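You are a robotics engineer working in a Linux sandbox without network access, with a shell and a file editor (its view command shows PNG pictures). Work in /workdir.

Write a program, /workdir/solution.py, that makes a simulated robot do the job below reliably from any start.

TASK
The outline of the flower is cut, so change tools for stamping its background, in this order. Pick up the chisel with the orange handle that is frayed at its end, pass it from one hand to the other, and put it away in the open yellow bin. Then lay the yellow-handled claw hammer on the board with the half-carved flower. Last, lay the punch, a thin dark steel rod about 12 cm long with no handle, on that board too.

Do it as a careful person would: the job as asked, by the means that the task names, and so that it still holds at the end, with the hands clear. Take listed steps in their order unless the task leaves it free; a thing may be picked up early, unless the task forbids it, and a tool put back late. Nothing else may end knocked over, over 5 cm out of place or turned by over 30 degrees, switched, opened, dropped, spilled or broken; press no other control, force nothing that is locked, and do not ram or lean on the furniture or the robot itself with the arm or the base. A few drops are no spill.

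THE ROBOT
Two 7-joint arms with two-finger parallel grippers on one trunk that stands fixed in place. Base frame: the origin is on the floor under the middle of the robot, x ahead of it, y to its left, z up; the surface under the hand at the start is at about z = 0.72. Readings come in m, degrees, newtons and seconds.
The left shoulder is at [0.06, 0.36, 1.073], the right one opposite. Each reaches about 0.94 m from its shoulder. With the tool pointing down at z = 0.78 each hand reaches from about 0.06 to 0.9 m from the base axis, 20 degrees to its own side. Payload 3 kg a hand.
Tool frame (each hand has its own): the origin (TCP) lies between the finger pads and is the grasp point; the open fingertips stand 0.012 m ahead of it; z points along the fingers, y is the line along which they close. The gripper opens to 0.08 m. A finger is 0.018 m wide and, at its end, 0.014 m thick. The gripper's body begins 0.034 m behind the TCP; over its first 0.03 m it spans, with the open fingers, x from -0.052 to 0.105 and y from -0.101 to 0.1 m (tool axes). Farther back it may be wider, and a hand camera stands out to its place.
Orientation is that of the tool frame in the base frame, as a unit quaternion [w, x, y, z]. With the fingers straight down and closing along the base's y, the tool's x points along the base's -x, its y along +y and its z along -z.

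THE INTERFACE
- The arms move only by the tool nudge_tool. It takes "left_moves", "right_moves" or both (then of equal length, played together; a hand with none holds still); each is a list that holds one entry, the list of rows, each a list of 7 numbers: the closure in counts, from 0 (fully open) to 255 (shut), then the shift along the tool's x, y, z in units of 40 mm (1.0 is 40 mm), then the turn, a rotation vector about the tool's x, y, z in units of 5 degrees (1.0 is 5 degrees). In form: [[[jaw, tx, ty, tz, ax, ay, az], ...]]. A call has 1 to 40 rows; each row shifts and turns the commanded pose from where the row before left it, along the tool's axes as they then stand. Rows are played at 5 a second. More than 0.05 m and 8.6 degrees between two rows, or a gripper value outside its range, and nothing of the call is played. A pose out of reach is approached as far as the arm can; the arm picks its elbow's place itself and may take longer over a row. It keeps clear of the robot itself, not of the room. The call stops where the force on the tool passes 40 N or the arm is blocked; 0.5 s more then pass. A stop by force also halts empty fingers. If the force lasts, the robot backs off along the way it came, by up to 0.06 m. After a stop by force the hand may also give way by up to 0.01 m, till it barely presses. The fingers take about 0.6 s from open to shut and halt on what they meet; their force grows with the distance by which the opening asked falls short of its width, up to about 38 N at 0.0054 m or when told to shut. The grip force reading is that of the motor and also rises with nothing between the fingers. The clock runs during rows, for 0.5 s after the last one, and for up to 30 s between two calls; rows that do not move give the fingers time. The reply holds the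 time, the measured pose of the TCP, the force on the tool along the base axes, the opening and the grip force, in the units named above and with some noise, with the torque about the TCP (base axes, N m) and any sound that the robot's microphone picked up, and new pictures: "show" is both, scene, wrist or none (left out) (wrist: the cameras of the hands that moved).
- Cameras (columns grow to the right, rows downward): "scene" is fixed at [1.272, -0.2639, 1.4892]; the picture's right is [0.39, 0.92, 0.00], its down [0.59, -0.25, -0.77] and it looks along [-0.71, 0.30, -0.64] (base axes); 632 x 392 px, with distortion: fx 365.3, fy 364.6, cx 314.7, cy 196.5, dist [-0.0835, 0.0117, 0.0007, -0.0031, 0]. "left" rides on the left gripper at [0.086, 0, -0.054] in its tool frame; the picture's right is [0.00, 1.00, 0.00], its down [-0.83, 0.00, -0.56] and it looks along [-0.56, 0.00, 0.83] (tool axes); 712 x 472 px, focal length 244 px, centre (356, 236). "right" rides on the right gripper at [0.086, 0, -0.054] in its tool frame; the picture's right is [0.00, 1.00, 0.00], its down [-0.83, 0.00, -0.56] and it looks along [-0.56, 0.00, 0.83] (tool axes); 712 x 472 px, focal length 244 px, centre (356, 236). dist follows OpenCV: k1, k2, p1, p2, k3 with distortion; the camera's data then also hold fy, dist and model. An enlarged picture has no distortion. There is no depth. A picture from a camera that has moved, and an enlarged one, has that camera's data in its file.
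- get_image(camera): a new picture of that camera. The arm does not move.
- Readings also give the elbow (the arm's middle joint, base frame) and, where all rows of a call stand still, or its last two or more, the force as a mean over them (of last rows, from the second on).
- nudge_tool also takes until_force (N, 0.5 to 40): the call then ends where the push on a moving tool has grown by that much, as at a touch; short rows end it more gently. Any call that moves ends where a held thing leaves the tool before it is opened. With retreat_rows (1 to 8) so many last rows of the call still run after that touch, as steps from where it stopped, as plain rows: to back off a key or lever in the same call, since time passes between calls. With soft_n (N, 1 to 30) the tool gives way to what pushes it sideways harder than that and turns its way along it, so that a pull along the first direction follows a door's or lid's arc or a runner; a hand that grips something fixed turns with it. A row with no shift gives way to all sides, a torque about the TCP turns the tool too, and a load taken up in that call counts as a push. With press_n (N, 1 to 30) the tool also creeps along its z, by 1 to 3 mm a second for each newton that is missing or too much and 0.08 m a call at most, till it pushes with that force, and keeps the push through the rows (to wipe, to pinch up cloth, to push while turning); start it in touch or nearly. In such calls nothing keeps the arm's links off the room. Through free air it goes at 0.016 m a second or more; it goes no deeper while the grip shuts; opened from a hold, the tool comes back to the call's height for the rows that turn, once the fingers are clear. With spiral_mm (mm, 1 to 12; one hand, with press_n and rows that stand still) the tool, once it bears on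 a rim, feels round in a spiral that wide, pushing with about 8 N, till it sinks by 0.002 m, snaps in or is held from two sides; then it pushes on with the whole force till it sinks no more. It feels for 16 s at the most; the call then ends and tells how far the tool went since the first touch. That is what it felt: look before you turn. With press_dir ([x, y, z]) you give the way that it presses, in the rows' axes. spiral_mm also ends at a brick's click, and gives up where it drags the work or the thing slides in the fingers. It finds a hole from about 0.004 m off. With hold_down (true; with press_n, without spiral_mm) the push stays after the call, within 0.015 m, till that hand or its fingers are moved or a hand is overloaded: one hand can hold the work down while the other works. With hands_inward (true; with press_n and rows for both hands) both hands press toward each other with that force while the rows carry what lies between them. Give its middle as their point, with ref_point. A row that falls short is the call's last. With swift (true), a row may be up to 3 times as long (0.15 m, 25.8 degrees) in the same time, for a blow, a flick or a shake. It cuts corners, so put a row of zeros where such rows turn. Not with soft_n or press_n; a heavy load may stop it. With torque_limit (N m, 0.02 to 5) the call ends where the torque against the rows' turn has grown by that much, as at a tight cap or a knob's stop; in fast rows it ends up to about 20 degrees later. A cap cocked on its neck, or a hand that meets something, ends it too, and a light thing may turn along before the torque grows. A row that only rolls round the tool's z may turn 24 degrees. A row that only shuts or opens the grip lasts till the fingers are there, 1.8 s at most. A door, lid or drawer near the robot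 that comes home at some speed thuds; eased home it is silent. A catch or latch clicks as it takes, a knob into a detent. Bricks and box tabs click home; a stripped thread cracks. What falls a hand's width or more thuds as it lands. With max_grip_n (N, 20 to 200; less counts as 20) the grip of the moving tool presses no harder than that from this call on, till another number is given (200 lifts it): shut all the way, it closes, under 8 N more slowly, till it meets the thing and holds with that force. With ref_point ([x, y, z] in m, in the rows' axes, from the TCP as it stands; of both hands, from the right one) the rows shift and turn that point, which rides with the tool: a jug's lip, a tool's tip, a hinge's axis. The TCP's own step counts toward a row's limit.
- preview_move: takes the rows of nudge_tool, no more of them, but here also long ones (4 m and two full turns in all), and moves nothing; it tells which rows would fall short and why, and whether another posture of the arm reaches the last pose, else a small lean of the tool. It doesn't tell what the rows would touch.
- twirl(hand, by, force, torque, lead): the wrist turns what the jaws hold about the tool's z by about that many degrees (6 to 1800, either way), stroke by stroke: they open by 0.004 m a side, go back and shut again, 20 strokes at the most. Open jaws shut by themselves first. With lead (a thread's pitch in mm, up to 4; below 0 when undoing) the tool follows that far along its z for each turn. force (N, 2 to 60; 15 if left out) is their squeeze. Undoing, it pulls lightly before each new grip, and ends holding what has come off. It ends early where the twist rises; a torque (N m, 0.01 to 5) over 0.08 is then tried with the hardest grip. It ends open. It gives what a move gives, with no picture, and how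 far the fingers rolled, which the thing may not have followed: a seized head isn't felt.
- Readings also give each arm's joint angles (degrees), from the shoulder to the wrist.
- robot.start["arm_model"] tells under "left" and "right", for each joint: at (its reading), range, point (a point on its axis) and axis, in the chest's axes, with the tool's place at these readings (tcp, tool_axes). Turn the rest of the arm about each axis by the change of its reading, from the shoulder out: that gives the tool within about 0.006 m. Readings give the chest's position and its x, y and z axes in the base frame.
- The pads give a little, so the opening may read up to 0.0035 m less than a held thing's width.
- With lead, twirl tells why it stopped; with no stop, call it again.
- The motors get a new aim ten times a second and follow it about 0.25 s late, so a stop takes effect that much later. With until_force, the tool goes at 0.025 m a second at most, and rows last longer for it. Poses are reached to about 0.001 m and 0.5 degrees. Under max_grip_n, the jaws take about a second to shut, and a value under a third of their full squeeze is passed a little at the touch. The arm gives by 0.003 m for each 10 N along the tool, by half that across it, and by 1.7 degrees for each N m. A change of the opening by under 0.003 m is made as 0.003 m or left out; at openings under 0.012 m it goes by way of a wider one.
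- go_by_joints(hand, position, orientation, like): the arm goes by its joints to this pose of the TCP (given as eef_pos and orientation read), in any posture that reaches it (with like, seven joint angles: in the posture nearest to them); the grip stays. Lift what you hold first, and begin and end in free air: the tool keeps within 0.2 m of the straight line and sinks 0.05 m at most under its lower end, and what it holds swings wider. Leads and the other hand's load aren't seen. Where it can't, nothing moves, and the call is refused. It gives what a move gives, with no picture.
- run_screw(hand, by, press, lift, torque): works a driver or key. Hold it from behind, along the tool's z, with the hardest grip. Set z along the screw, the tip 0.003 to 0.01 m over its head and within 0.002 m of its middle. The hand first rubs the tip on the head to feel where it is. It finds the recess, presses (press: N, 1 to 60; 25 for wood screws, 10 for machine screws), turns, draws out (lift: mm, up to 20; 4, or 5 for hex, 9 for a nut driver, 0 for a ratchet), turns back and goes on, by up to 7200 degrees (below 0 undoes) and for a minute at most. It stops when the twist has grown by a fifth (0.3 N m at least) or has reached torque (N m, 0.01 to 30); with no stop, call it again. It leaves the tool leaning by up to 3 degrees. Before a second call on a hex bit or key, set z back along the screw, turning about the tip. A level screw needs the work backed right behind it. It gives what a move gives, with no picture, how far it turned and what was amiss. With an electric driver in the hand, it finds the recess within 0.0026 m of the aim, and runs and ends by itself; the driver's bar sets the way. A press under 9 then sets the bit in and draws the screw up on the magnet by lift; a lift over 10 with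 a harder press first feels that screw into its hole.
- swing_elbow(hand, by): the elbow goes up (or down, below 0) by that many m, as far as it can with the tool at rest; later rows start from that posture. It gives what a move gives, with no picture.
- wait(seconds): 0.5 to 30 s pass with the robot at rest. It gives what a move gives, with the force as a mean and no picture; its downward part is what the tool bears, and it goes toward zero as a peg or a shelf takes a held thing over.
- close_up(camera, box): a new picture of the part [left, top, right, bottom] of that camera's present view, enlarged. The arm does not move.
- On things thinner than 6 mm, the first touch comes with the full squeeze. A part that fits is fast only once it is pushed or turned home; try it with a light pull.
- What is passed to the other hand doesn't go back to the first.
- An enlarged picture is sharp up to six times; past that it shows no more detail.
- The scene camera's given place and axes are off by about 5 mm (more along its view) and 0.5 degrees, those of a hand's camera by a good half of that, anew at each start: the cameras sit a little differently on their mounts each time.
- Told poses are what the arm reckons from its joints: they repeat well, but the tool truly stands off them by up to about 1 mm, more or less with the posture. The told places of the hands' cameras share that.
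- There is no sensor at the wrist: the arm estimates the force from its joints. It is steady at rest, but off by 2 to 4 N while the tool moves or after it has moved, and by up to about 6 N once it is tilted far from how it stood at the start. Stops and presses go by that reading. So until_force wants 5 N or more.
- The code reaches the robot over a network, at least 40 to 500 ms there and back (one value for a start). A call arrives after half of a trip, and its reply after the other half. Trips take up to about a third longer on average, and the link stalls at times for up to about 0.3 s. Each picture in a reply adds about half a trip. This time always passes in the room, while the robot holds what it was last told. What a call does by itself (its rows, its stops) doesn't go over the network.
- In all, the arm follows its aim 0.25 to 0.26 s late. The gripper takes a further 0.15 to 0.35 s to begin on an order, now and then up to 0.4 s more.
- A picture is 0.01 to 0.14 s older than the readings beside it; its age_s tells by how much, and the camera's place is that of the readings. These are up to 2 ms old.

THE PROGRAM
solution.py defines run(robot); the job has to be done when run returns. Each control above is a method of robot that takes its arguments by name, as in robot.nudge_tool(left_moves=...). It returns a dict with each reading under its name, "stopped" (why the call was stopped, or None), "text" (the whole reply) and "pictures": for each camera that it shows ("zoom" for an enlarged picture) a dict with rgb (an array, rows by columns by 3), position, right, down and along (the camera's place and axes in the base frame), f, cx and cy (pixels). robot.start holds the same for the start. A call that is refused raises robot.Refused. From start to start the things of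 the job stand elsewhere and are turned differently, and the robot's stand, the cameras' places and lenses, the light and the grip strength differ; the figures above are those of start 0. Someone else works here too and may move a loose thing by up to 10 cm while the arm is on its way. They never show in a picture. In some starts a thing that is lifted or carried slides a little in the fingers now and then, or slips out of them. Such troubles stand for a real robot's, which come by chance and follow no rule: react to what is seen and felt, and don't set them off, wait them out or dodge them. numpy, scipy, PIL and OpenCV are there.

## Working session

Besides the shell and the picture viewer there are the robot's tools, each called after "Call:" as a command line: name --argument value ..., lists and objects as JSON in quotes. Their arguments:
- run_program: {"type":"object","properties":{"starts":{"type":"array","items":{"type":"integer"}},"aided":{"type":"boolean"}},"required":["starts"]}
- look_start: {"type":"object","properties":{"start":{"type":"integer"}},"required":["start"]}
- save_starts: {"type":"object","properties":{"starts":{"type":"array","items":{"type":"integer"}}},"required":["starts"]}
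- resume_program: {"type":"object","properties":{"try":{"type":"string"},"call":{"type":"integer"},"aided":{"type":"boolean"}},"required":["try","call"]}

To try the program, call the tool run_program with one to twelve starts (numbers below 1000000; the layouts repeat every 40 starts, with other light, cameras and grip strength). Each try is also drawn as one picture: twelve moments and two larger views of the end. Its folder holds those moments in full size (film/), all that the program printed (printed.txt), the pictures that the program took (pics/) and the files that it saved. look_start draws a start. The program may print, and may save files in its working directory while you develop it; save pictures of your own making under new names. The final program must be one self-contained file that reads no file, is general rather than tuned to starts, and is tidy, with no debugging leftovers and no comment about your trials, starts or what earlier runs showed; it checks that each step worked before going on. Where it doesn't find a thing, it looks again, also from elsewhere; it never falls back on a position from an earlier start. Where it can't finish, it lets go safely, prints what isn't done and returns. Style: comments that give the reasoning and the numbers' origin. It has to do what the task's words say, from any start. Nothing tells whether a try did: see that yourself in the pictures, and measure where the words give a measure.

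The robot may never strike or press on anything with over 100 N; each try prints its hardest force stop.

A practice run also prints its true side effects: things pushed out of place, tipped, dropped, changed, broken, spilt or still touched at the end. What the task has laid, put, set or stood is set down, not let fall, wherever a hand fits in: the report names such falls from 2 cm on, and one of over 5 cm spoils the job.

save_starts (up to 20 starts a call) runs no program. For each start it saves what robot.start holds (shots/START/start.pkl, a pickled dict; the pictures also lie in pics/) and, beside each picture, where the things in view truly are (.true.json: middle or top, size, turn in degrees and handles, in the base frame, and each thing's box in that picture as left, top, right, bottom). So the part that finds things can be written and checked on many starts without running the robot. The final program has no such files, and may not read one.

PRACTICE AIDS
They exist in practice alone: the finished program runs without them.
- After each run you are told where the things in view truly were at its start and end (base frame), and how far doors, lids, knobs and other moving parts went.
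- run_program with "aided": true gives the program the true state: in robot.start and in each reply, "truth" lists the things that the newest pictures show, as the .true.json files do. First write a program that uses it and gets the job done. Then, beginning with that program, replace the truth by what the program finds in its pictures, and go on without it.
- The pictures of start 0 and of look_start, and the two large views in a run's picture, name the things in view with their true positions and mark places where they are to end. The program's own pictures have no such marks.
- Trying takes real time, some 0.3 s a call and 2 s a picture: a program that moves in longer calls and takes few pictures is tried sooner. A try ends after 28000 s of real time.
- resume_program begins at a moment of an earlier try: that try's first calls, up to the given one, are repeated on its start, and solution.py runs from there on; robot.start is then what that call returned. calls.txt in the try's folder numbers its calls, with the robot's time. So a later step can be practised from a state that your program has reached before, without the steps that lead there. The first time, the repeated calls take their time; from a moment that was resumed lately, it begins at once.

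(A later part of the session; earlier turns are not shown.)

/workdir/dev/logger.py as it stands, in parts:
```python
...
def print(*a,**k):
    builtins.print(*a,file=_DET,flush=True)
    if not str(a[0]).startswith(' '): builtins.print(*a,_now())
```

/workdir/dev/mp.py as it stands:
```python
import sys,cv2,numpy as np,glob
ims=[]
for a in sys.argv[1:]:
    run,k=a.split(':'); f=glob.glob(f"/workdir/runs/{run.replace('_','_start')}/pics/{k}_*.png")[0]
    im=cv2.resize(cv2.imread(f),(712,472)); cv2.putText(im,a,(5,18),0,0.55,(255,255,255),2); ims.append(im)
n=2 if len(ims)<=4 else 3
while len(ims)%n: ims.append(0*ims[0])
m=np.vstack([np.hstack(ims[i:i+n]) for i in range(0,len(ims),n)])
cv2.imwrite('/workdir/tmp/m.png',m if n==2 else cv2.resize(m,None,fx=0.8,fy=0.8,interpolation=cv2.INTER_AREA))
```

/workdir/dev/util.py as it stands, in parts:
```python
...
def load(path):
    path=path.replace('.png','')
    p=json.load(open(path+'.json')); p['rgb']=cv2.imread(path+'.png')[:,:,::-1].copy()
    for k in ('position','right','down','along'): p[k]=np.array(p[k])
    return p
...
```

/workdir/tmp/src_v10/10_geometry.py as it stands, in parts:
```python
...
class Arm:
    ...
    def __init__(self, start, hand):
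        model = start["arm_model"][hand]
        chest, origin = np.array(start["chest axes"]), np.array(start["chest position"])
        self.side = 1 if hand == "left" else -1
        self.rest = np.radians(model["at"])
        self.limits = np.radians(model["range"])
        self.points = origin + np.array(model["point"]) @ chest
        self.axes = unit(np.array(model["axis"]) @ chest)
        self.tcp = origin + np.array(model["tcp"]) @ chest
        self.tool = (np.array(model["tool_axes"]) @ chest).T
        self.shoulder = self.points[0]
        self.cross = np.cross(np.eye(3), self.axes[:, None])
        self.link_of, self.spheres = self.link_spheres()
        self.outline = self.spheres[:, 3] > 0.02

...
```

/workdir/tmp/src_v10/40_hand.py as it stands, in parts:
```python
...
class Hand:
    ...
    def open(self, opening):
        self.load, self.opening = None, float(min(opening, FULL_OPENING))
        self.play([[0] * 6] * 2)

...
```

Call:
run_program --starts '[447,448,449,450,451,452,453,454,455,456,457,458]'

```text
start 447: the program ran to its end; ended at 337 s after 124 calls; force stops 0; side effects: none; picture: runs/045_start447/film.png
truly, at the start (base frame, m): flat chisel with the frayed handle middle [0.677, -0.375, 0.734], turned 100.0 degrees; offcut bin middle [0.567, 0.228, 0.783], turned -82.0 degrees; claw hammer middle [0.797, -0.009, 0.734], turned 102.0 degrees; half-carved flower board middle [0.543, -0.211, 0.729], turned 90.0 degrees; matting punch middle [0.895, 0.233, 0.725], turned 94.0 degrees; gouge middle [0.746, 0.353, 0.732], turned -179.0 degrees; pink table cover middle [0.592, -0.275, 0.699], its own corners [[0.968, -0.553, 0.595], [0.968, 0.12, 0.72], [0.347, 0.108, 0.595], [0.311, -0.582, 0.56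]], 76% lying open; folded sanding pad middle [0.688, -0.269, 0.724]; wood chip middle [0.52, 0.345, 0.721], turned -161.0 degrees; narrow chisel middle [0.781, 0.401, 0.732], turned -174.0 degrees; pencil middle [0.555, 0.46, 0.724], turned 93.0 degrees
truly, at the end (base frame, m): flat chisel with the frayed handle middle [0.571, 0.212, 0.736], turned -4.0 degrees; offcut bin middle [0.567, 0.228, 0.783], turned -82.0 degrees; claw hammer middle [0.547, -0.199, 0.752], turned -1.0 degrees; half-carved flower board middle [0.543, -0.211, 0.729], turned 90.0 degrees; matting punch middle [0.599, -0.217, 0.743], turned 89.0 degrees; practice blank middle [0.445, 0.55, 0.729], turned 92.0 degrees; pencil middle [0.555, 0.46, 0.724], turned 93.0 degrees; wooden mallet middle [0.75, 0.655, 0.75], turned -178.0 degrees
Once more: the punch lay where no hand could take it.
Once more: the punch is no longer where it was.
The job is done.

start 448: the program ran to its end; ended at 309 s after 116 calls; force stops 0; side effects: flat chisel with the frayed handle was let fall 4 cm into its place; picture: runs/045_start448/film.png
truly, at the start (base frame, m): flat chisel with the frayed handle middle [0.779, -0.375, 0.734], turned 101.0 degrees; offcut bin middle [0.575, 0.154, 0.783], turned 43.0 degrees; claw hammer middle [0.897, -0.009, 0.734], turned 102.0 degrees; half-carved flower board middle [0.529, -0.39, 0.729], turned 94.0 degrees; matting punch middle [0.823, 0.247, 0.725], turned -30.0 degrees; pink table cover middle [0.692, -0.275, 0.699], its own corners [[1.068, -0.552, 0.595], [1.068, 0.12, 0.72], [0.447, 0.108, 0.595], [0.418, -0.59, 0.56]], 76% lying open; folded sanding pad middle [0.788, -0.269, 0.724]
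truly, at the end (base frame, m): flat chisel with the frayed handle middle [0.573, 0.138, 0.736], turned -27.0 degrees; offcut bin middle [0.575, 0.154, 0.783], turned 43.0 degrees; claw hammer middle [0.525, -0.409, 0.752], turned -177.0 degrees; half-carved flower board middle [0.53, -0.39, 0.729], turned 94.0 degrees; matting punch middle [0.468, -0.305, 0.743], turned -86.0 degrees; practice blank middle [0.545, 0.55, 0.729], turned 92.0 degrees
Once more: the hammer slipped out of the fingers.
The job is done.

start 449: the program ran to its end; ended at 278 s after 101 calls; force stops 0; side effects: none; picture: runs/045_start449/film.png
truly, at the start (base frame, m): flat chisel with the frayed handle middle [0.778, -0.275, 0.734], turned 101.0 degrees; offcut bin middle [0.574, 0.268, 0.783], turned -148.0 degrees; claw hammer middle [0.897, 0.091, 0.734], turned 102.0 degrees; half-carved flower board middle [0.561, -0.224, 0.729], turned 67.0 degrees; matting punch middle [0.821, 0.349, 0.725], turned 180.0 degrees; pink table cover middle [0.692, -0.175, 0.699], its own corners [[1.068, -0.453, 0.595], [1.068, 0.22, 0.72], [0.448, 0.208, 0.595], [0.413, -0.486, 0.56]], 76% lying open; folded sanding pad middle [0.788, -0.169, 0.724]; wood chip middle [0.51, 0.455, 0.721], turned -105.0 degrees
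truly, at the end (base frame, m): flat chisel with the frayed handle middle [0.59, 0.262, 0.736], turned -81.0 degrees; offcut bin middle [0.574, 0.267, 0.783], turned -148.0 degrees; claw hammer middle [0.569, -0.22, 0.752], turned -25.0 degrees; half-carved flower board middle [0.562, -0.224, 0.729], turned 67.0 degrees; matting punch middle [0.503, -0.201, 0.743], turned 65.0 degrees; practice blank middle [0.545, 0.65, 0.729], turned 92.0 degrees; wood chip middle [0.51, 0.455, 0.721], turned -105.0 degrees; pencil middle [0.655, 0.56, 0.724], turned 93.0 degrees
The job is done.

start 450: the program ran to its end; ended at 269 s after 99 calls; force stops 0; side effects: none; picture: runs/045_start450/film.png
truly, at the start (base frame, m): flat chisel with the frayed handle middle [0.777, -0.325, 0.734], turned 100.0 degrees; offcut bin middle [0.58, 0.268, 0.783], turned -111.0 degrees; claw hammer middle [0.897, 0.041, 0.734], turned 102.0 degrees; half-carved flower board middle [0.582, -0.206, 0.729], turned 105.0 degrees; matting punch middle [0.943, 0.268, 0.725], turned 149.0 degrees
truly, at the end (base frame, m): flat chisel with the frayed handle middle [0.574, 0.255, 0.736], turned 171.0 degrees; offcut bin middle [0.58, 0.268, 0.783], turned -111.0 degrees; claw hammer middle [0.58, -0.227, 0.752], turned -167.0 degrees; half-carved flower board middle [0.582, -0.207, 0.729], turned 104.0 degrees; matting punch middle [0.626, -0.108, 0.743], turned 105.0 degrees; practice blank middle [0.545, 0.6, 0.729], turned 92.0 degrees; pencil middle [0.655, 0.51, 0.724], turned 93.0 degrees
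The job is done.

start 451: the program ran to its end; ended at 279 s after 109 calls; force stops 0; side effects: none; picture: runs/045_start451/film.png
truly, at the start (base frame, m): flat chisel with the frayed handle middle [0.727, -0.375, 0.734], turned 100.0 degrees; offcut bin middle [0.529, 0.242, 0.783], turned 89.0 degrees; claw hammer middle [0.847, -0.009, 0.734], turned 102.0 degrees; half-carved flower board middle [0.519, -0.267, 0.729], turned -107.0 degrees; matting punch middle [0.828, 0.253, 0.725], turned 172.0 degrees; pencil middle [0.605, 0.46, 0.724], turned 93.0 degrees; pink table cover middle [0.641, -0.275, 0.699], its own corners [[1.018, -0.553, 0.595], [1.018, 0.12, 0.72], [0.397, 0.108, 0.595], [0.364, -0.587, 0.561]], 76% lying open
truly, at the end (base frame, m): flat chisel with the frayed handle middle [0.527, 0.228, 0.736], turned -167.0 degrees; offcut bin middle [0.529, 0.242, 0.783], turned 89.0 degrees; claw hammer middle [0.529, -0.251, 0.752], turned -18.0 degrees; half-carved flower board middle [0.519, -0.268, 0.729], turned -107.0 degrees; matting punch middle [0.573, -0.253, 0.743], turned 63.0 degrees; practice blank middle [0.495, 0.55, 0.729], turned 92.0 degrees; wood chip middle [0.645, 0.59, 0.721], turned 95.0 degrees; pencil middle [0.605, 0.46, 0.724], turned 93.0 degrees
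Once more: the punch is no longer where it was.
The job is done.

start 452: the program ran to its end; ended at 350 s after 128 calls; force stops 0; side effects: none; picture: runs/045_start452/film.png
truly, at the start (base frame, m): flat chisel with the frayed handle middle [0.676, -0.325, 0.734], turned 100.0 degrees; offcut bin middle [0.613, 0.271, 0.783], turned 98.0 degrees; claw hammer middle [0.797, 0.041, 0.734], turned 102.0 degrees; half-carved flower board middle [0.472, -0.227, 0.729], turned -91.0 degrees; matting punch middle [0.835, 0.301, 0.725], turned -45.0 degrees; wood chip middle [0.52, 0.395, 0.721], turned -161.0 degrees; wood chip middle [0.41, 0.405, 0.721], turned -105.0 degrees
truly, at the end (base frame, m): flat chisel with the frayed handle middle [0.612, 0.288, 0.736], turned 176.0 degrees; offcut bin middle [0.613, 0.271, 0.783], turned 98.0 degrees; claw hammer middle [0.467, -0.23, 0.752], turned 179.0 degrees; half-carved flower board middle [0.472, -0.227, 0.729], turned -91.0 degrees; matting punch middle [0.539, -0.227, 0.743], turned -91.0 degrees; practice blank middle [0.445, 0.6, 0.729], turned 92.0 degrees; pencil middle [0.555, 0.51, 0.724], turned 93.0 degrees; wooden mallet middle [0.75, 0.705, 0.75], turned -178.0 degrees
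Once more: the right hand did not arrive: stopped in row 18 (right hand): the held thing left the tool; the commanded pose is now the measured one.
Once more: the chisel slipped out of the fingers.
The job is done.

start 453: the program ran to its end; ended at 686 s after 248 calls; force stops 0; side effects: none; picture: runs/045_start453/film.png
truly, at the start (base frame, m): flat chisel with the frayed handle middle [0.726, -0.325, 0.734], turned 100.0 degrees; offcut bin middle [0.649, 0.267, 0.783], turned -90.0 degrees; claw hammer middle [0.847, 0.041, 0.734], turned 102.0 degrees; half-carved flower board middle [0.551, -0.29, 0.729], turned -81.0 degrees; matting punch middle [0.836, 0.33, 0.725], turned 24.0 degrees; wood chip middle [0.57, 0.395, 0.721], turned -161.0 degrees; wood chip middle [0.46, 0.405, 0.721], turned -105.0 degrees; folded sanding pad middle [0.738, -0.219, 0.724]; pink table cover middle [0.642, -0.225, 0.699], its own corners [[1.018, -0.503, 0.595], [1.018, 0.17, 0.72], [0.397, 0.158, 0.595], [0.363, -0.537, 0.561]], 76% lying open; pencil middle [0.605, 0.51, 0.724], turned 93.0 degrees
truly, at the end (base frame, m): offcut bin middle [0.649, 0.271, 0.783], turned -91.0 degrees; claw hammer middle [0.544, -0.3, 0.752], turned -172.0 degrees; half-carved flower board middle [0.55, -0.291, 0.729], turned -81.0 degrees; matting punch middle [0.602, -0.189, 0.744], turned 98.0 degrees; practice blank middle [0.495, 0.6, 0.729], turned 92.0 degrees
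Once more: the chisel slipped out of the fingers.
Once more: the chisel is no longer where it was.
Once more: the hammer slipped out of the fingers.
Once more: the hammer slipped out of the fingers.
Once more: the hammer slipped out of the fingers.
The job is done.

start 454: the program ran to its end; ended at 307 s after 100 calls; force stops 0; side effects: none; picture: runs/045_start454/film.png
truly, at the start (base frame, m): flat chisel with the frayed handle middle [0.676, -0.325, 0.734], turned 100.0 degrees; offcut bin middle [0.475, 0.202, 0.783], turned -160.0 degrees; claw hammer middle [0.797, 0.041, 0.734], turned 102.0 degrees; half-carved flower board middle [0.504, -0.173, 0.729], turned -91.0 degrees; matting punch middle [0.826, 0.286, 0.725], turned -98.0 degrees; wood chip middle [0.52, 0.395, 0.721], turned -161.0 degrees; gouge middle [0.746, 0.403, 0.732], turned -179.0 degrees; pencil middle [0.555, 0.51, 0.724], turned 93.0 degrees; narrow chisel middle [0.781, 0.451, 0.732], turned -174.0 degrees
truly, at the end (base frame, m): offcut bin middle [0.475, 0.202, 0.783], turned -160.0 degrees; claw hammer middle [0.501, -0.173, 0.752], turned 179.0 degrees; half-carved flower board middle [0.504, -0.174, 0.729], turned -91.0 degrees; matting punch middle [0.571, -0.145, 0.743], turned -91.0 degrees; practice blank middle [0.445, 0.6, 0.729], turned 92.0 degrees; pencil middle [0.555, 0.51, 0.724], turned 93.0 degrees; wooden mallet middle [0.75, 0.705, 0.75], turned -178.0 degrees
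The job is done.

start 455: the program ran to its end; ended at 283 s after 104 calls; force stops 0; side effects: none; picture: runs/045_start455/film.png
truly, at the start (base frame, m): flat chisel with the frayed handle middle [0.577, -0.275, 0.734], turned 100.0 degrees; offcut bin middle [0.502, 0.31, 0.783], turned 107.0 degrees; claw hammer middle [0.697, 0.091, 0.734], turned 102.0 degrees; half-carved flower board middle [0.443, -0.111, 0.729], turned 90.0 degrees; matting punch middle [0.802, 0.273, 0.725], turned 13.0 degrees; folded sanding pad middle [0.588, -0.169, 0.724]; gouge middle [0.646, 0.453, 0.732], turned -179.0 degrees; wrapped sweet middle [0.621, 0.002, 0.726], turned 140.0 degrees; wood chip middle [0.42, 0.445, 0.721], turned -161.0 degrees; pink table cover middle [0.492, -0.175, 0.699], its own corners [[0.868, -0.453, 0.595], [0.868, 0.22, 0.72], [0.247, 0.208, 0.595], [0.212, -0.483, 0.56]], 76% lying open; narrow chisel middle [0.681, 0.501, 0.732], turned -174.0 degrees
truly, at the end (base frame, m): offcut bin middle [0.501, 0.311, 0.783], turned 107.0 degrees; claw hammer middle [0.438, -0.112, 0.752], turned 179.0 degrees; half-carved flower board middle [0.443, -0.111, 0.729], turned 90.0 degrees; matting punch middle [0.509, -0.078, 0.744], turned 89.0 degrees; practice blank middle [0.345, 0.65, 0.729], turned 92.0 degrees; wooden mallet middle [0.65, 0.755, 0.75], turned -178.0 degrees; diamond honing plate middle [0.67, 0.625, 0.728], turned -180.0 degrees
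The job is done.

start 456: the program ran to its end; ended at 302 s after 102 calls; force stops 0; side effects: none; picture: runs/045_start456/film.png
truly, at the start (base frame, m): flat chisel with the frayed handle middle [0.578, -0.175, 0.734], turned 101.0 degrees; offcut bin middle [0.391, 0.355, 0.783], turned 1.0 degrees; claw hammer middle [0.697, 0.191, 0.734], turned 102.0 degrees; half-carved flower board middle [0.361, -0.065, 0.729], turned -100.0 degrees; matting punch middle [0.829, 0.374, 0.725], turned 48.0 degrees; pink table cover middle [0.491, -0.075, 0.699], its own corners [[0.868, -0.353, 0.595], [0.868, 0.32, 0.72], [0.247, 0.308, 0.595], [0.213, -0.386, 0.56]], 76% lying open; folded sanding pad middle [0.588, -0.069, 0.724]; wood chip middle [0.42, 0.545, 0.721], turned -161.0 degrees; wrapped sweet middle [0.621, 0.102, 0.726], turned 140.0 degrees; gouge middle [0.646, 0.553, 0.732], turned -179.0 degrees
truly, at the end (base frame, m): flat chisel with the frayed handle middle [0.409, 0.349, 0.736], turned -75.0 degrees; offcut bin middle [0.391, 0.354, 0.783], turned 1.0 degrees; claw hammer middle [0.372, -0.046, 0.752], turned -11.0 degrees; half-carved flower board middle [0.361, -0.065, 0.729], turned -100.0 degrees; matting punch middle [0.425, -0.075, 0.743], turned 79.0 degrees; pencil middle [0.455, 0.66, 0.724], turned 93.0 degrees; practice blank middle [0.345, 0.75, 0.729], turned 92.0 degrees; gouge middle [0.646, 0.553, 0.732], turned -179.0 degrees; wooden mallet middle [0.65, 0.855, 0.75], turned -178.0 degrees; diamond honing plate middle [0.67, 0.725, 0.728], turned -180.0 degrees; narrow chisel middle [0.681, 0.601, 0.732], turned -174.0 degrees
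truly, parts that move: left bench drawer slides from 0 (shut) to 300 (open) mm: 0 at the start, 0 to 0 on the way, 0 at the end; right bench drawer slides from 0 (shut) to 300 (open) mm: 0 at the start, 0 to 0 on the way, 0 at the end
The job is done.

start 457: the program ran to its end; ended at 316 s after 120 calls; force stops 0; side effects: none; picture: runs/045_start457/film.png
truly, at the start (base frame, m): flat chisel with the frayed handle middle [0.576, -0.275, 0.734], turned 100.0 degrees; offcut bin middle [0.573, 0.306, 0.783], turned -106.0 degrees; claw hammer middle [0.697, 0.091, 0.734], turned 102.0 degrees; half-carved flower board middle [0.406, -0.088, 0.729], turned -96.0 degrees; matting punch middle [0.81, 0.246, 0.725], turned -138.0 degrees; folded sanding pad middle [0.588, -0.169, 0.724]; pink table cover middle [0.491, -0.175, 0.699], its own corners [[0.868, -0.453, 0.595], [0.868, 0.22, 0.72], [0.247, 0.208, 0.595], [0.213, -0.487, 0.561]], 76% lying open; gouge middle [0.646, 0.453, 0.732], turned -179.0 degrees; wrapped sweet middle [0.621, 0.002, 0.726], turned 140.0 degrees
truly, at the end (base frame, m): offcut bin middle [0.573, 0.306, 0.783], turned -106.0 degrees; claw hammer middle [0.4, -0.083, 0.752], turned 174.0 degrees; half-carved flower board middle [0.405, -0.089, 0.729], turned -96.0 degrees; matting punch middle [0.471, -0.067, 0.743], turned -96.0 degrees; practice blank middle [0.345, 0.65, 0.729], turned 92.0 degrees; pencil middle [0.455, 0.56, 0.724], turned 93.0 degrees; wooden mallet middle [0.65, 0.755, 0.75], turned -178.0 degrees; diamond honing plate middle [0.67, 0.625, 0.728], turned -180.0 degrees
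truly, parts that move: right bench drawer slides from 0 (shut) to 300 (open) mm: 0 at the start, 0 to 0 on the way, 0 at the end
Once more: the punch slipped out of the fingers.
The job is done.

start 458: the program ran to its end; ended at 335 s after 124 calls; force stops 0; side effects: none; picture: runs/045_start458/film.png
truly, at the start (base frame, m): flat chisel with the frayed handle middle [0.726, -0.325, 0.734], turned 100.0 degrees; offcut bin middle [0.519, 0.242, 0.783], turned 28.0 degrees; claw hammer middle [0.847, 0.041, 0.734], turned 102.0 degrees; half-carved flower board middle [0.483, -0.23, 0.729], turned 85.0 degrees; matting punch middle [0.82, 0.269, 0.725], turned 94.0 degrees; wood chip middle [0.57, 0.395, 0.721], turned -161.0 degrees; pink table cover middle [0.641, -0.225, 0.699], its own corners [[1.018, -0.503, 0.595], [1.018, 0.17, 0.72], [0.397, 0.158, 0.595], [0.362, -0.535, 0.561]], 76% lying open; gouge middle [0.796, 0.403, 0.732], turned -179.0 degrees; folded sanding pad middle [0.738, -0.219, 0.724]
truly, at the end (base frame, m): offcut bin middle [0.519, 0.242, 0.783], turned 28.0 degrees; claw hammer middle [0.475, -0.242, 0.752], turned 174.0 degrees; half-carved flower board middle [0.483, -0.232, 0.729], turned 85.0 degrees; matting punch middle [0.548, -0.24, 0.743], turned 84.0 degrees
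Once more: the punch is no longer where it was.
Once more: the punch slipped out of the fingers.
The job is done.
```

```bash
cd /workdir; cat > dev/overbin.py <<'EOF'
import sys,glob,json,numpy as np,subprocess
out=[]
for a in sys.argv[1:]:
    run,x,y=a.split(','); b=np.array([float(x),float(y),0.73]); best=None
    for f in sorted(glob.glob(f"/workdir/runs/{run.replace('_','_start')}/pics/*_left.json")):
        p=json.load(open(f)); d=b-np.array(p['position']); k=f.split('/')[-1][:3]
        if int(k)>20 and np.hypot(*d[:2])<0.075 and d@p['along']/np.linalg.norm(d)>0.8: best=k
    out.append(f'{run}:{best}')
print(out); subprocess.run(['python3','/workdir/dev/mp.py',*out])
EOF
python3 dev/overbin.py 045_453,0.649,0.271 045_454,0.475,0.202 045_455,0.501,0.311 045_457,0.573,0.306 045_458,0.519,0.242 039_438,0.611,0.258
```

```text
['045_453:169', '045_454:058', '045_455:059', '045_457:057', '045_458:057', '039_438:078']
```

View /workdir/tmp/m.png

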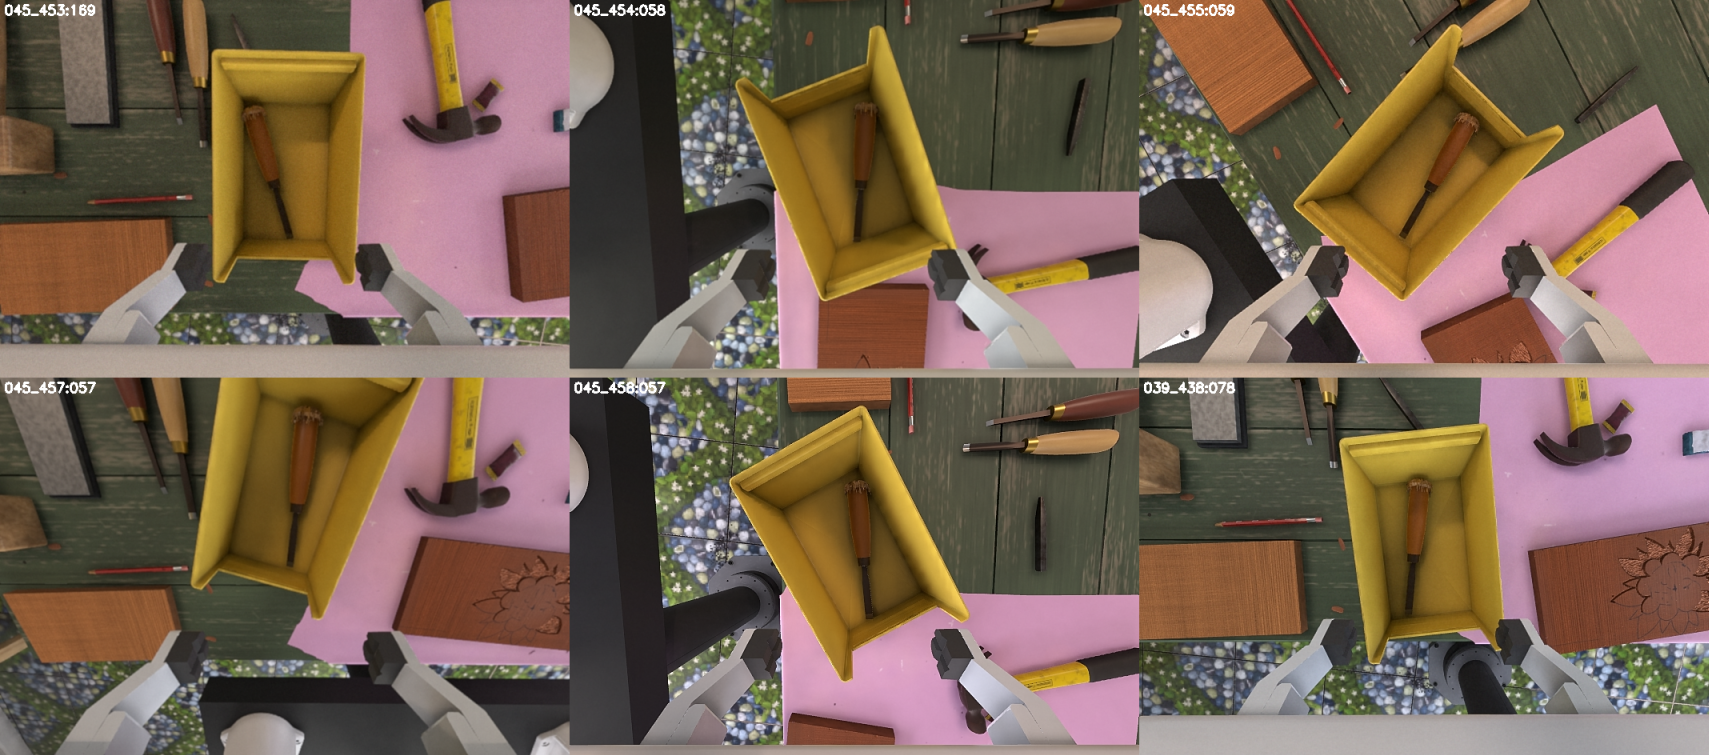

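View /workdir/runs/045_start452/film.png

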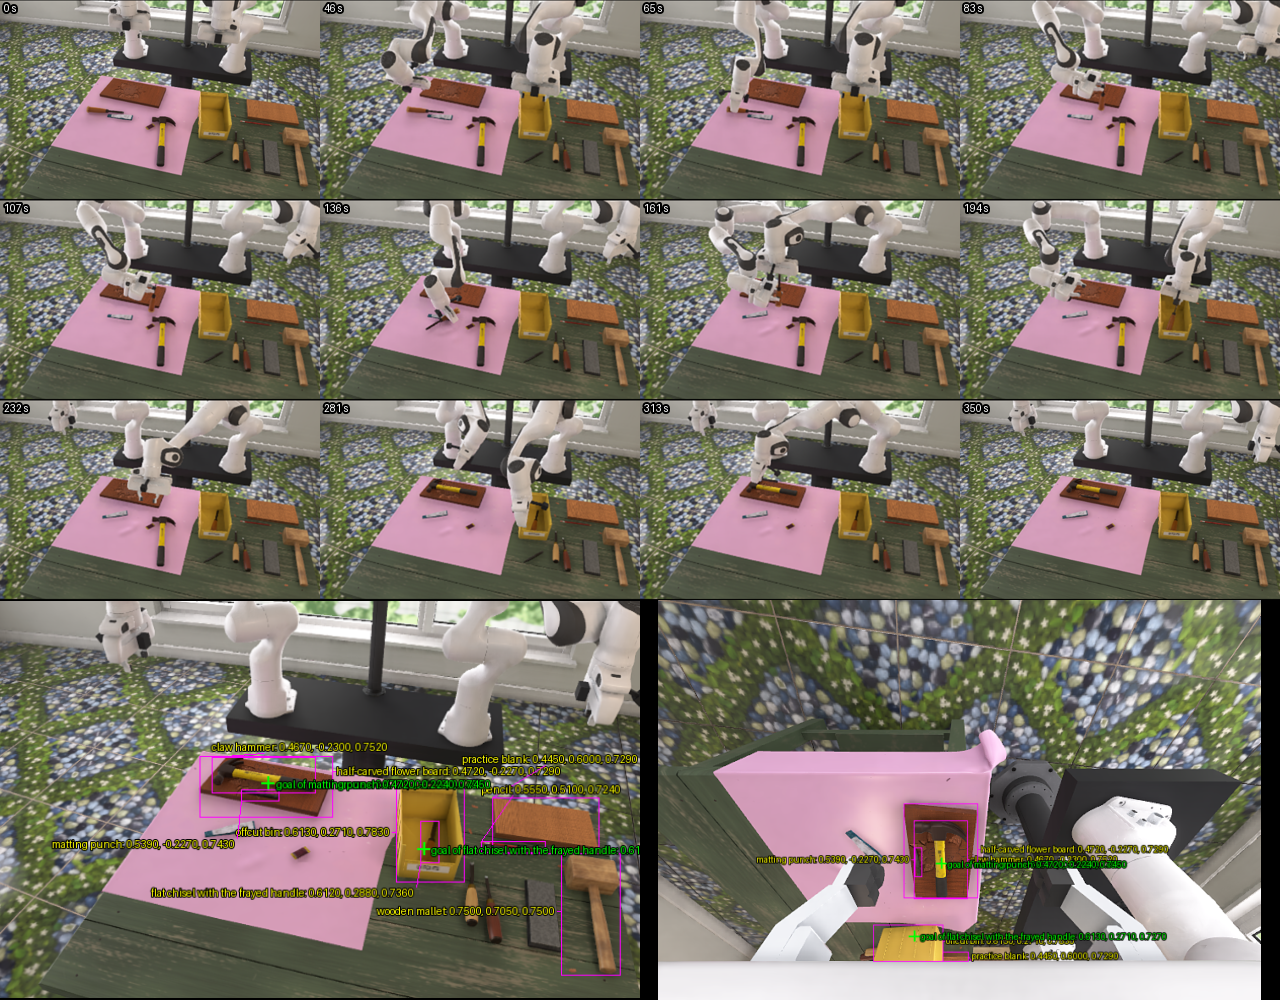

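Call:
run_program --starts '[459,460,461,462,463,464,465,466,467,468,469,470]'

```text
start 459: the program ran to its end; ended at 254 s after 99 calls; force stops 0; side effects: none; picture: runs/046_start459/film.png
truly, at the start (base frame, m): flat chisel with the frayed handle middle [0.728, -0.325, 0.734], turned 101.0 degrees; offcut bin middle [0.507, 0.228, 0.783], turned -63.0 degrees; claw hammer middle [0.847, 0.041, 0.734], turned 102.0 degrees; half-carved flower board middle [0.496, -0.187, 0.729], turned 96.0 degrees; matting punch middle [0.76, 0.303, 0.725], turned 121.0 degrees
truly, at the end (base frame, m): offcut bin middle [0.506, 0.228, 0.783], turned -64.0 degrees; claw hammer middle [0.489, -0.189, 0.752], turned -176.0 degrees; half-carved flower board middle [0.495, -0.187, 0.729], turned 95.0 degrees; matting punch middle [0.559, -0.181, 0.743], turned 95.0 degrees; practice blank middle [0.495, 0.6, 0.729], turned 92.0 degrees
The job is done.

start 460: the program ran to its end; ended at 325 s after 121 calls; force stops 0; side effects: none; picture: runs/046_start460/film.png
truly, at the start (base frame, m): flat chisel with the frayed handle middle [0.678, -0.275, 0.734], turned 101.0 degrees; offcut bin middle [0.483, 0.312, 0.783], turned -90.0 degrees; claw hammer middle [0.797, 0.091, 0.734], turned 102.0 degrees; half-carved flower board middle [0.478, -0.151, 0.729], turned -93.0 degrees; matting punch middle [0.849, 0.311, 0.725], turned -162.0 degrees; folded sanding pad middle [0.688, -0.169, 0.724]; pink table cover middle [0.591, -0.175, 0.699], its own corners [[0.968, -0.453, 0.595], [0.968, 0.22, 0.72], [0.348, 0.208, 0.595], [0.313, -0.487, 0.561]], 76% lying open; wrapped sweet middle [0.721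, 0.002, 0.726], turned 140.0 degrees
truly, at the end (base frame, m): flat chisel with the frayed handle middle [0.492, 0.334, 0.736], turned -20.0 degrees; offcut bin middle [0.481, 0.317, 0.783], turned -89.0 degrees; claw hammer middle [0.481, -0.131, 0.752], turned -4.0 degrees; half-carved flower board middle [0.477, -0.151, 0.729], turned -93.0 degrees; matting punch middle [0.537, -0.121, 0.743], turned -94.0 degrees; practice blank middle [0.445, 0.65, 0.729], turned 92.0 degrees; pencil middle [0.555, 0.56, 0.724], turned 93.0 degrees; wood chip middle [0.595, 0.69, 0.721], turned 95.0 degrees; wooden mallet middle [0.75, 0.755, 0.75], turned -178.0 degrees
Once more: the chisel slipped out of the fingers.
The job is done.

start 461: the program ran to its end; ended at 264 s after 100 calls; force stops 0; side effects: none; picture: runs/046_start461/film.png
truly, at the start (base frame, m): flat chisel with the frayed handle middle [0.776, -0.375, 0.734], turned 100.0 degrees; offcut bin middle [0.593, 0.182, 0.783], turned 167.0 degrees; claw hammer middle [0.897, -0.009, 0.734], turned 102.0 degrees; half-carved flower board middle [0.643, -0.211, 0.729], turned 90.0 degrees; matting punch middle [0.89, 0.159, 0.725], turned -35.0 degrees; wood chip middle [0.62, 0.345, 0.721], turned -161.0 degrees; wood chip middle [0.51, 0.355, 0.721], turned -105.0 degrees; pencil middle [0.655, 0.46, 0.724], turned 93.0 degrees; gouge middle [0.846, 0.354, 0.732], turned -179.0 degrees; pink table cover middle [0.692, -0.275, 0.699], its own corners [[1.068, -0.553, 0.595], [1.068, 0.12, 0.72], [0.448, 0.108, 0.595], [0.412, -0.586, 0.561]], 76% lying open
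truly, at the end (base frame, m): offcut bin middle [0.593, 0.183, 0.783], turned 167.0 degrees; claw hammer middle [0.65, -0.198, 0.752], turned 0.0 degrees; half-carved flower board middle [0.643, -0.211, 0.729], turned 90.0 degrees; matting punch middle [0.702, -0.183, 0.743], turned -91.0 degrees; practice blank middle [0.545, 0.55, 0.729], turned 92.0 degrees
The job is done.

start 462: the program ran to its end; ended at 633 s after 248 calls; force stops 0; side effects: sweet was pushed out of place; chisel was dropped, not set down; flat chisel with the frayed handle was let fall 5 cm into its place; picture: runs/046_start462/film.png
truly, at the start (base frame, m): flat chisel with the frayed handle middle [0.578, -0.375, 0.734], turned 101.0 degrees; offcut bin middle [0.373, 0.166, 0.783], turned 153.0 degrees; claw hammer middle [0.697, -0.009, 0.734], turned 102.0 degrees; half-carved flower board middle [0.397, -0.335, 0.729], turned 81.0 degrees; matting punch middle [0.839, 0.333, 0.725], turned -56.0 degrees; gouge middle [0.646, 0.353, 0.732], turned -179.0 degrees; wood chip middle [0.42, 0.345, 0.721], turned -161.0 degrees; narrow chisel middle [0.681, 0.401, 0.732], turned -174.0 degrees; folded sanding pad middle [0.588, -0.269, 0.724]; pink table cover middle [0.491, -0.275, 0.699], its own corners [[0.868, -0.553, 0.595], [0.868, 0.12, 0.72], [0.247, 0.108, 0.595], [0.213, -0.585, 0.56]], 76% lying open
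truly, at the end (base frame, m): flat chisel with the frayed handle middle [0.356, 0.167, 0.736], turned -130.0 degrees; offcut bin middle [0.373, 0.164, 0.783], turned 152.0 degrees; claw hammer middle [0.404, -0.322, 0.752], turned -11.0 degrees; half-carved flower board middle [0.397, -0.334, 0.729], turned 81.0 degrees; matting punch middle [0.459, -0.351, 0.743], turned -100.0 degrees; practice blank middle [0.345, 0.55, 0.729], turned 92.0 degrees; wooden mallet middle [0.65, 0.655, 0.75], turned -178.0 degrees; pencil middle [0.455, 0.46, 0.724], turned 93.0 degrees; diamond honing plate middle [0.67, 0.525, 0.728], turned -180.0 degrees
truly, parts that move: right bench drawer slides from 0 (shut) to 300 (open) mm: 0 at the start, 0 to 0 on the way, 0 at the end
Once more: the chisel slipped out of the fingers.
Once more: the chisel lay where no hand could take it.
Once more: the chisel lay where no hand could take it.
Once more: the chisel lay where no hand could take it.
Once more: the chisel lay where no hand could take it.
Once more: the hammer slipped out of the fingers.
Once more: the punch is no longer where it was.
Once more: the punch lay where no hand could take it.
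Once more: the punch slipped out of the fingers.
The job is done.

start 463: the program ran to its end; ended at 269 s after 98 calls; force stops 0; side effects: none; picture: runs/046_start463/film.png
truly, at the start (base frame, m): flat chisel with the frayed handle middle [0.776, -0.325, 0.734], turned 100.0 degrees; offcut bin middle [0.554, 0.285, 0.783], turned -84.0 degrees; claw hammer middle [0.897, 0.041, 0.734], turned 102.0 degrees; half-carved flower board middle [0.556, -0.228, 0.729], turned -90.0 degrees; matting punch middle [0.838, 0.207, 0.725], turned 77.0 degrees; wood chip middle [0.51, 0.405, 0.721], turned -105.0 degrees; pink table cover middle [0.691, -0.225, 0.699], its own corners [[1.068, -0.503, 0.595], [1.068, 0.17, 0.72], [0.446, 0.158, 0.595], [0.411, -0.534, 0.56]], 76% lying open; folded sanding pad middle [0.788, -0.219, 0.724]; pencil middle [0.655, 0.51, 0.724], turned 93.0 degrees
truly, at the end (base frame, m): offcut bin middle [0.553, 0.286, 0.783], turned -84.0 degrees; claw hammer middle [0.563, -0.208, 0.752], turned 0.0 degrees; half-carved flower board middle [0.555, -0.229, 0.729], turned -90.0 degrees; matting punch middle [0.62, -0.226, 0.744], turned 90.0 degrees; practice blank middle [0.545, 0.6, 0.729], turned 92.0 degrees; pencil middle [0.655, 0.51, 0.724], turned 93.0 degrees
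The job is done.

start 464: the program ran to its end; ended at 334 s after 119 calls; force stops 0; side effects: none; picture: runs/046_start464/film.png
truly, at the start (base frame, m): flat chisel with the frayed handle middle [0.777, -0.275, 0.734], turned 100.0 degrees; offcut bin middle [0.565, 0.316, 0.783], turned -98.0 degrees; claw hammer middle [0.897, 0.091, 0.734], turned 102.0 degrees; half-carved flower board middle [0.591, -0.193, 0.729], turned -91.0 degrees; matting punch middle [0.788, 0.28, 0.725], turned 47.0 degrees; pink table cover middle [0.692, -0.175, 0.699], its own corners [[1.068, -0.453, 0.595], [1.068, 0.22, 0.72], [0.451, 0.208, 0.595], [0.412, -0.482, 0.56]], 76% lying open; wood chip middle [0.62, 0.445, 0.721], turned -161.0 degrees; folded sanding pad middle [0.788, -0.169, 0.724]; wood chip middle [0.51, 0.455, 0.721], turned -105.0 degrees
truly, at the end (base frame, m): flat chisel with the frayed handle middle [0.578, 0.324, 0.736], turned -31.0 degrees; offcut bin middle [0.565, 0.316, 0.783], turned -98.0 degrees; claw hammer middle [0.578, -0.175, 0.752], turned -10.0 degrees; half-carved flower board middle [0.591, -0.193, 0.729], turned -91.0 degrees; matting punch middle [0.639, -0.189, 0.743], turned 89.0 degrees; practice blank middle [0.545, 0.65, 0.729], turned 92.0 degrees; wood chip middle [0.51, 0.455, 0.721], turned -105.0 degrees; pencil middle [0.655, 0.56, 0.724], turned 93.0 degrees; wood chip middle [0.62, 0.445, 0.721], turned -161.0 degrees
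Once more: the chisel slipped out of the fingers.
The job is done.

start 465: the program ran to its end; ended at 418 s after 149 calls; force stops 0; side effects: none; picture: runs/046_start465/film.png
truly, at the start (base frame, m): flat chisel with the frayed handle middle [0.676, -0.275, 0.734], turned 100.0 degrees; offcut bin middle [0.478, 0.318, 0.783], turned -67.0 degrees; claw hammer middle [0.797, 0.091, 0.734], turned 102.0 degrees; half-carved flower board middle [0.422, -0.162, 0.729], turned 90.0 degrees; matting punch middle [0.758, 0.326, 0.725], turned -66.0 degrees; folded sanding pad middle [0.688, -0.169, 0.724]; pink table cover middle [0.591, -0.175, 0.699], its own corners [[0.968, -0.453, 0.595], [0.968, 0.22, 0.72], [0.347, 0.208, 0.595], [0.313, -0.486, 0.561]], 76% lying open; wood chip middle [0.52, 0.445, 0.721], turned -161.0 degrees; wood chip middle [0.41, 0.455, 0.721], turned -105.0 degrees; wrapped sweet middle [0.721, 0.002, 0.726], turned 140.0 degrees
truly, at the end (base frame, m): flat chisel with the frayed handle middle [0.481, 0.333, 0.736], turned 40.0 degrees; offcut bin middle [0.477, 0.324, 0.783], turned -65.0 degrees; claw hammer middle [0.426, -0.151, 0.752], turned -1.0 degrees; half-carved flower board middle [0.422, -0.162, 0.729], turned 90.0 degrees; matting punch middle [0.487, -0.163, 0.743], turned -91.0 degrees; practice blank middle [0.445, 0.65, 0.729], turned 92.0 degrees; pencil middle [0.555, 0.56, 0.724], turned 93.0 degrees; wood chip middle [0.41, 0.455, 0.721], turned -105.0 degrees; wood chip middle [0.595, 0.69, 0.721], turned 95.0 degrees; wood chip middle [0.52, 0.445, 0.721], turned -161.0 degrees; wooden mallet middle [0.75, 0.755, 0.75], turned -178.0 degrees
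Once more: the chisel slipped out of the fingers.
Once more: the chisel lay where no hand could take it.
Once more: the punch slipped out of the fingers.
The job is done.

start 466: the program ran to its end; ended at 298 s after 123 calls; force stops 0; side effects: none; picture: runs/046_start466/film.png
truly, at the start (base frame, m): flat chisel with the frayed handle middle [0.679, -0.375, 0.734], turned 101.0 degrees; offcut bin middle [0.481, 0.177, 0.783], turned -151.0 degrees; claw hammer middle [0.797, -0.009, 0.734], turned 102.0 degrees; half-carved flower board middle [0.452, -0.383, 0.729], turned -104.0 degrees; matting punch middle [0.83, 0.273, 0.725], turned 163.0 degrees; folded sanding pad middle [0.688, -0.269, 0.724]; pink table cover middle [0.592, -0.275, 0.699], its own corners [[0.968, -0.553, 0.595], [0.968, 0.12, 0.72], [0.347, 0.108, 0.595], [0.313, -0.586, 0.561]], 76% lying open
truly, at the end (base frame, m): flat chisel with the frayed handle middle [0.442, 0.204, 0.769], turned 150.0 degrees; offcut bin middle [0.478, 0.174, 0.783], turned -150.0 degrees; claw hammer middle [0.462, -0.365, 0.752], turned -15.0 degrees; half-carved flower board middle [0.453, -0.384, 0.729], turned -104.0 degrees; matting punch middle [0.4, -0.334, 0.743], turned 75.0 degrees; practice blank middle [0.445, 0.55, 0.729], turned 92.0 degrees; pencil middle [0.555, 0.46, 0.724], turned 93.0 degrees; wooden mallet middle [0.75, 0.655, 0.75], turned -178.0 degrees
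truly, parts that move: left bench drawer slides from 0 (shut) to 300 (open) mm: 0 at the start, 0 to 0 on the way, 0 at the end; right bench drawer slides from 0 (shut) to 300 (open) mm: 0 at the start, 0 to 0 on the way, 0 at the end
Once more: the chisel slipped out of the fingers.
Once more: the punch slipped out of the fingers.
Once more: the punch slipped out of the fingers.
The job is done.

start 467: the program ran to its end; ended at 357 s after 124 calls; force stops 0; side effects: none; picture: runs/046_start467/film.png
truly, at the start (base frame, m): flat chisel with the frayed handle middle [0.777, -0.325, 0.734], turned 100.0 degrees; offcut bin middle [0.657, 0.243, 0.783], turned -97.0 degrees; claw hammer middle [0.897, 0.041, 0.734], turned 102.0 degrees; half-carved flower board middle [0.596, -0.256, 0.729], turned -91.0 degrees; matting punch middle [0.931, 0.272, 0.725], turned -101.0 degrees; wood chip middle [0.62, 0.395, 0.721], turned -161.0 degrees; wood chip middle [0.51, 0.405, 0.721], turned -105.0 degrees; folded sanding pad middle [0.788, -0.219, 0.724]; pink table cover middle [0.692, -0.225, 0.699], its own corners [[1.068, -0.503, 0.595], [1.068, 0.17, 0.72], [0.447, 0.158, 0.595], [0.412, -0.533, 0.56]], 76% lying open
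truly, at the end (base frame, m): flat chisel with the frayed handle middle [0.655, 0.229, 0.736], turned -177.0 degrees; offcut bin middle [0.656, 0.244, 0.783], turned -98.0 degrees; claw hammer middle [0.606, -0.237, 0.752], turned -1.0 degrees; half-carved flower board middle [0.597, -0.256, 0.729], turned -91.0 degrees; matting punch middle [0.542, -0.223, 0.743], turned -91.0 degrees; practice blank middle [0.545, 0.6, 0.729], turned 92.0 degrees; pencil middle [0.655, 0.51, 0.724], turned 93.0 degrees
Once more: the punch lay where no hand could take it.
Once more: the punch lay where no hand could take it.
The job is done.

start 468: the program ran to its end; ended at 298 s after 100 calls; force stops 0; side effects: none; picture: runs/046_start468/film.png
truly, at the start (base frame, m): flat chisel with the frayed handle middle [0.726, -0.325, 0.734], turned 100.0 degrees; offcut bin middle [0.572, 0.253, 0.783], turned 176.0 degrees; claw hammer middle [0.847, 0.041, 0.734], turned 102.0 degrees; half-carved flower board middle [0.519, -0.181, 0.729], turned 106.0 degrees; matting punch middle [0.726, 0.256, 0.725], turned 102.0 degrees; wood chip middle [0.57, 0.395, 0.721], turned -161.0 degrees; wood chip middle [0.46, 0.405, 0.721], turned -105.0 degrees; pencil middle [0.605, 0.51, 0.724], turned 93.0 degrees; gouge middle [0.796, 0.403, 0.732], turned -179.0 degrees
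truly, at the end (base frame, m): flat chisel with the frayed handle middle [0.56, 0.242, 0.736], turned -71.0 degrees; offcut bin middle [0.572, 0.253, 0.783], turned 177.0 degrees; claw hammer middle [0.515, -0.189, 0.752], turned -165.0 degrees; half-carved flower board middle [0.519, -0.181, 0.729], turned 105.0 degrees; matting punch middle [0.583, -0.163, 0.743], turned -74.0 degrees; practice blank middle [0.495, 0.6, 0.729], turned 92.0 degrees
The job is done.

start 469: the program ran to its end; ended at 286 s after 114 calls; force stops 0; side effects: none; picture: runs/046_start469/film.png
truly, at the start (base frame, m): flat chisel with the frayed handle middle [0.576, -0.375, 0.734], turned 100.0 degrees; offcut bin middle [0.394, 0.22, 0.783], turned -1.0 degrees; claw hammer middle [0.697, -0.009, 0.734], turned 102.0 degrees; half-carved flower board middle [0.369, -0.207, 0.729], turned 95.0 degrees; matting punch middle [0.82, 0.223, 0.725], turned 76.0 degrees; folded sanding pad middle [0.588, -0.269, 0.724]; wrapped sweet middle [0.621, -0.098, 0.726], turned 140.0 degrees
truly, at the end (base frame, m): flat chisel with the frayed handle middle [0.409, 0.221, 0.736], turned -79.0 degrees; offcut bin middle [0.394, 0.219, 0.783], turned -1.0 degrees; claw hammer middle [0.363, -0.229, 0.752], turned -176.0 degrees; half-carved flower board middle [0.368, -0.207, 0.729], turned 95.0 degrees; matting punch middle [0.434, -0.234, 0.743], turned 94.0 degrees; practice blank middle [0.345, 0.55, 0.729], turned 92.0 degrees; wooden mallet middle [0.65, 0.655, 0.75], turned -178.0 degrees; pencil middle [0.455, 0.46, 0.724], turned 93.0 degrees; diamond honing plate middle [0.67, 0.525, 0.728], turned -180.0 degrees
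truly, parts that move: left bench drawer slides from 0 (shut) to 300 (open) mm: 0 at the start, 0 to 0 on the way, 0 at the end; right bench drawer slides from 0 (shut) to 300 (open) mm: 0 at the start, 0 to 0 on the way, 0 at the end
Once more: the punch is no longer where it was.
The job is done.

start 470: the program ran to its end; ended at 286 s after 104 calls; force stops 0; side effects: none; picture: runs/046_start470/film.png
truly, at the start (base frame, m): flat chisel with the frayed handle middle [0.576, -0.375, 0.734], turned 100.0 degrees; offcut bin middle [0.393, 0.219, 0.783], turned -79.0 degrees; claw hammer middle [0.697, -0.009, 0.734], turned 102.0 degrees; half-carved flower board middle [0.377, -0.152, 0.729], turned -103.0 degrees; matting punch middle [0.838, 0.333, 0.725], turned 6.0 degrees; wood chip middle [0.42, 0.345, 0.721], turned -161.0 degrees; gouge middle [0.646, 0.353, 0.732], turned -179.0 degrees; pencil middle [0.455, 0.46, 0.724], turned 93.0 degrees; narrow chisel middle [0.681, 0.401, 0.732], turned -174.0 degrees; diamond honing plate middle [0.67, 0.525, 0.728], turned -180.0 degrees
truly, at the end (base frame, m): offcut bin middle [0.393, 0.218, 0.783], turned -79.0 degrees; claw hammer middle [0.388, -0.135, 0.752], turned -14.0 degrees; half-carved flower board middle [0.377, -0.152, 0.729], turned -103.0 degrees; matting punch middle [0.441, -0.167, 0.743], turned 76.0 degrees; practice blank middle [0.345, 0.55, 0.729], turned 92.0 degrees; wooden mallet middle [0.65, 0.655, 0.75], turned -178.0 degrees; pencil middle [0.455, 0.46, 0.724], turned 93.0 degrees; diamond honing plate middle [0.67, 0.525, 0.728], turned -180.0 degrees
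truly, parts that move: right bench drawer slides from 0 (shut) to 300 (open) mm: 0 at the start, 0 to 0 on the way, 0 at the end
The job is done.
```

```bash
cd /workdir; ls runs/046_start462/pics | grep png | sed 's/.png//; s/_left/L/; s/_right/R/' | tr '\n' ' '; echo; python3 dev/overbin.py 046_466,0.478,0.174 046_459,0.506,0.228 046_461,0.593,0.183 046_463,0.553,0.286 046_470,0.393,0.218 046_462,0.373,0.164
```

```text
000L 000R 000_scene 002L 004L 007R 009R 012R 014R 018R 020R 026R 035R 048L 050L 063L 065L 082L 084L 088R 090R 102R 104R 117R 119R 124L 126L 132L 134L 143L 145L 149R 151R 155R 157R 166L 168L 173R 175R 181R 189R 191L 193L 197L 199L 202L 204L 206L 208L 219L 221L 225L 227L 238R 240R 243R 245R 252R 259R 261R 263R 266R 268R 281R 283R 
['046_466:047', '046_459:058', '046_461:060', '046_463:059', '046_470:060', '046_462:143']
```

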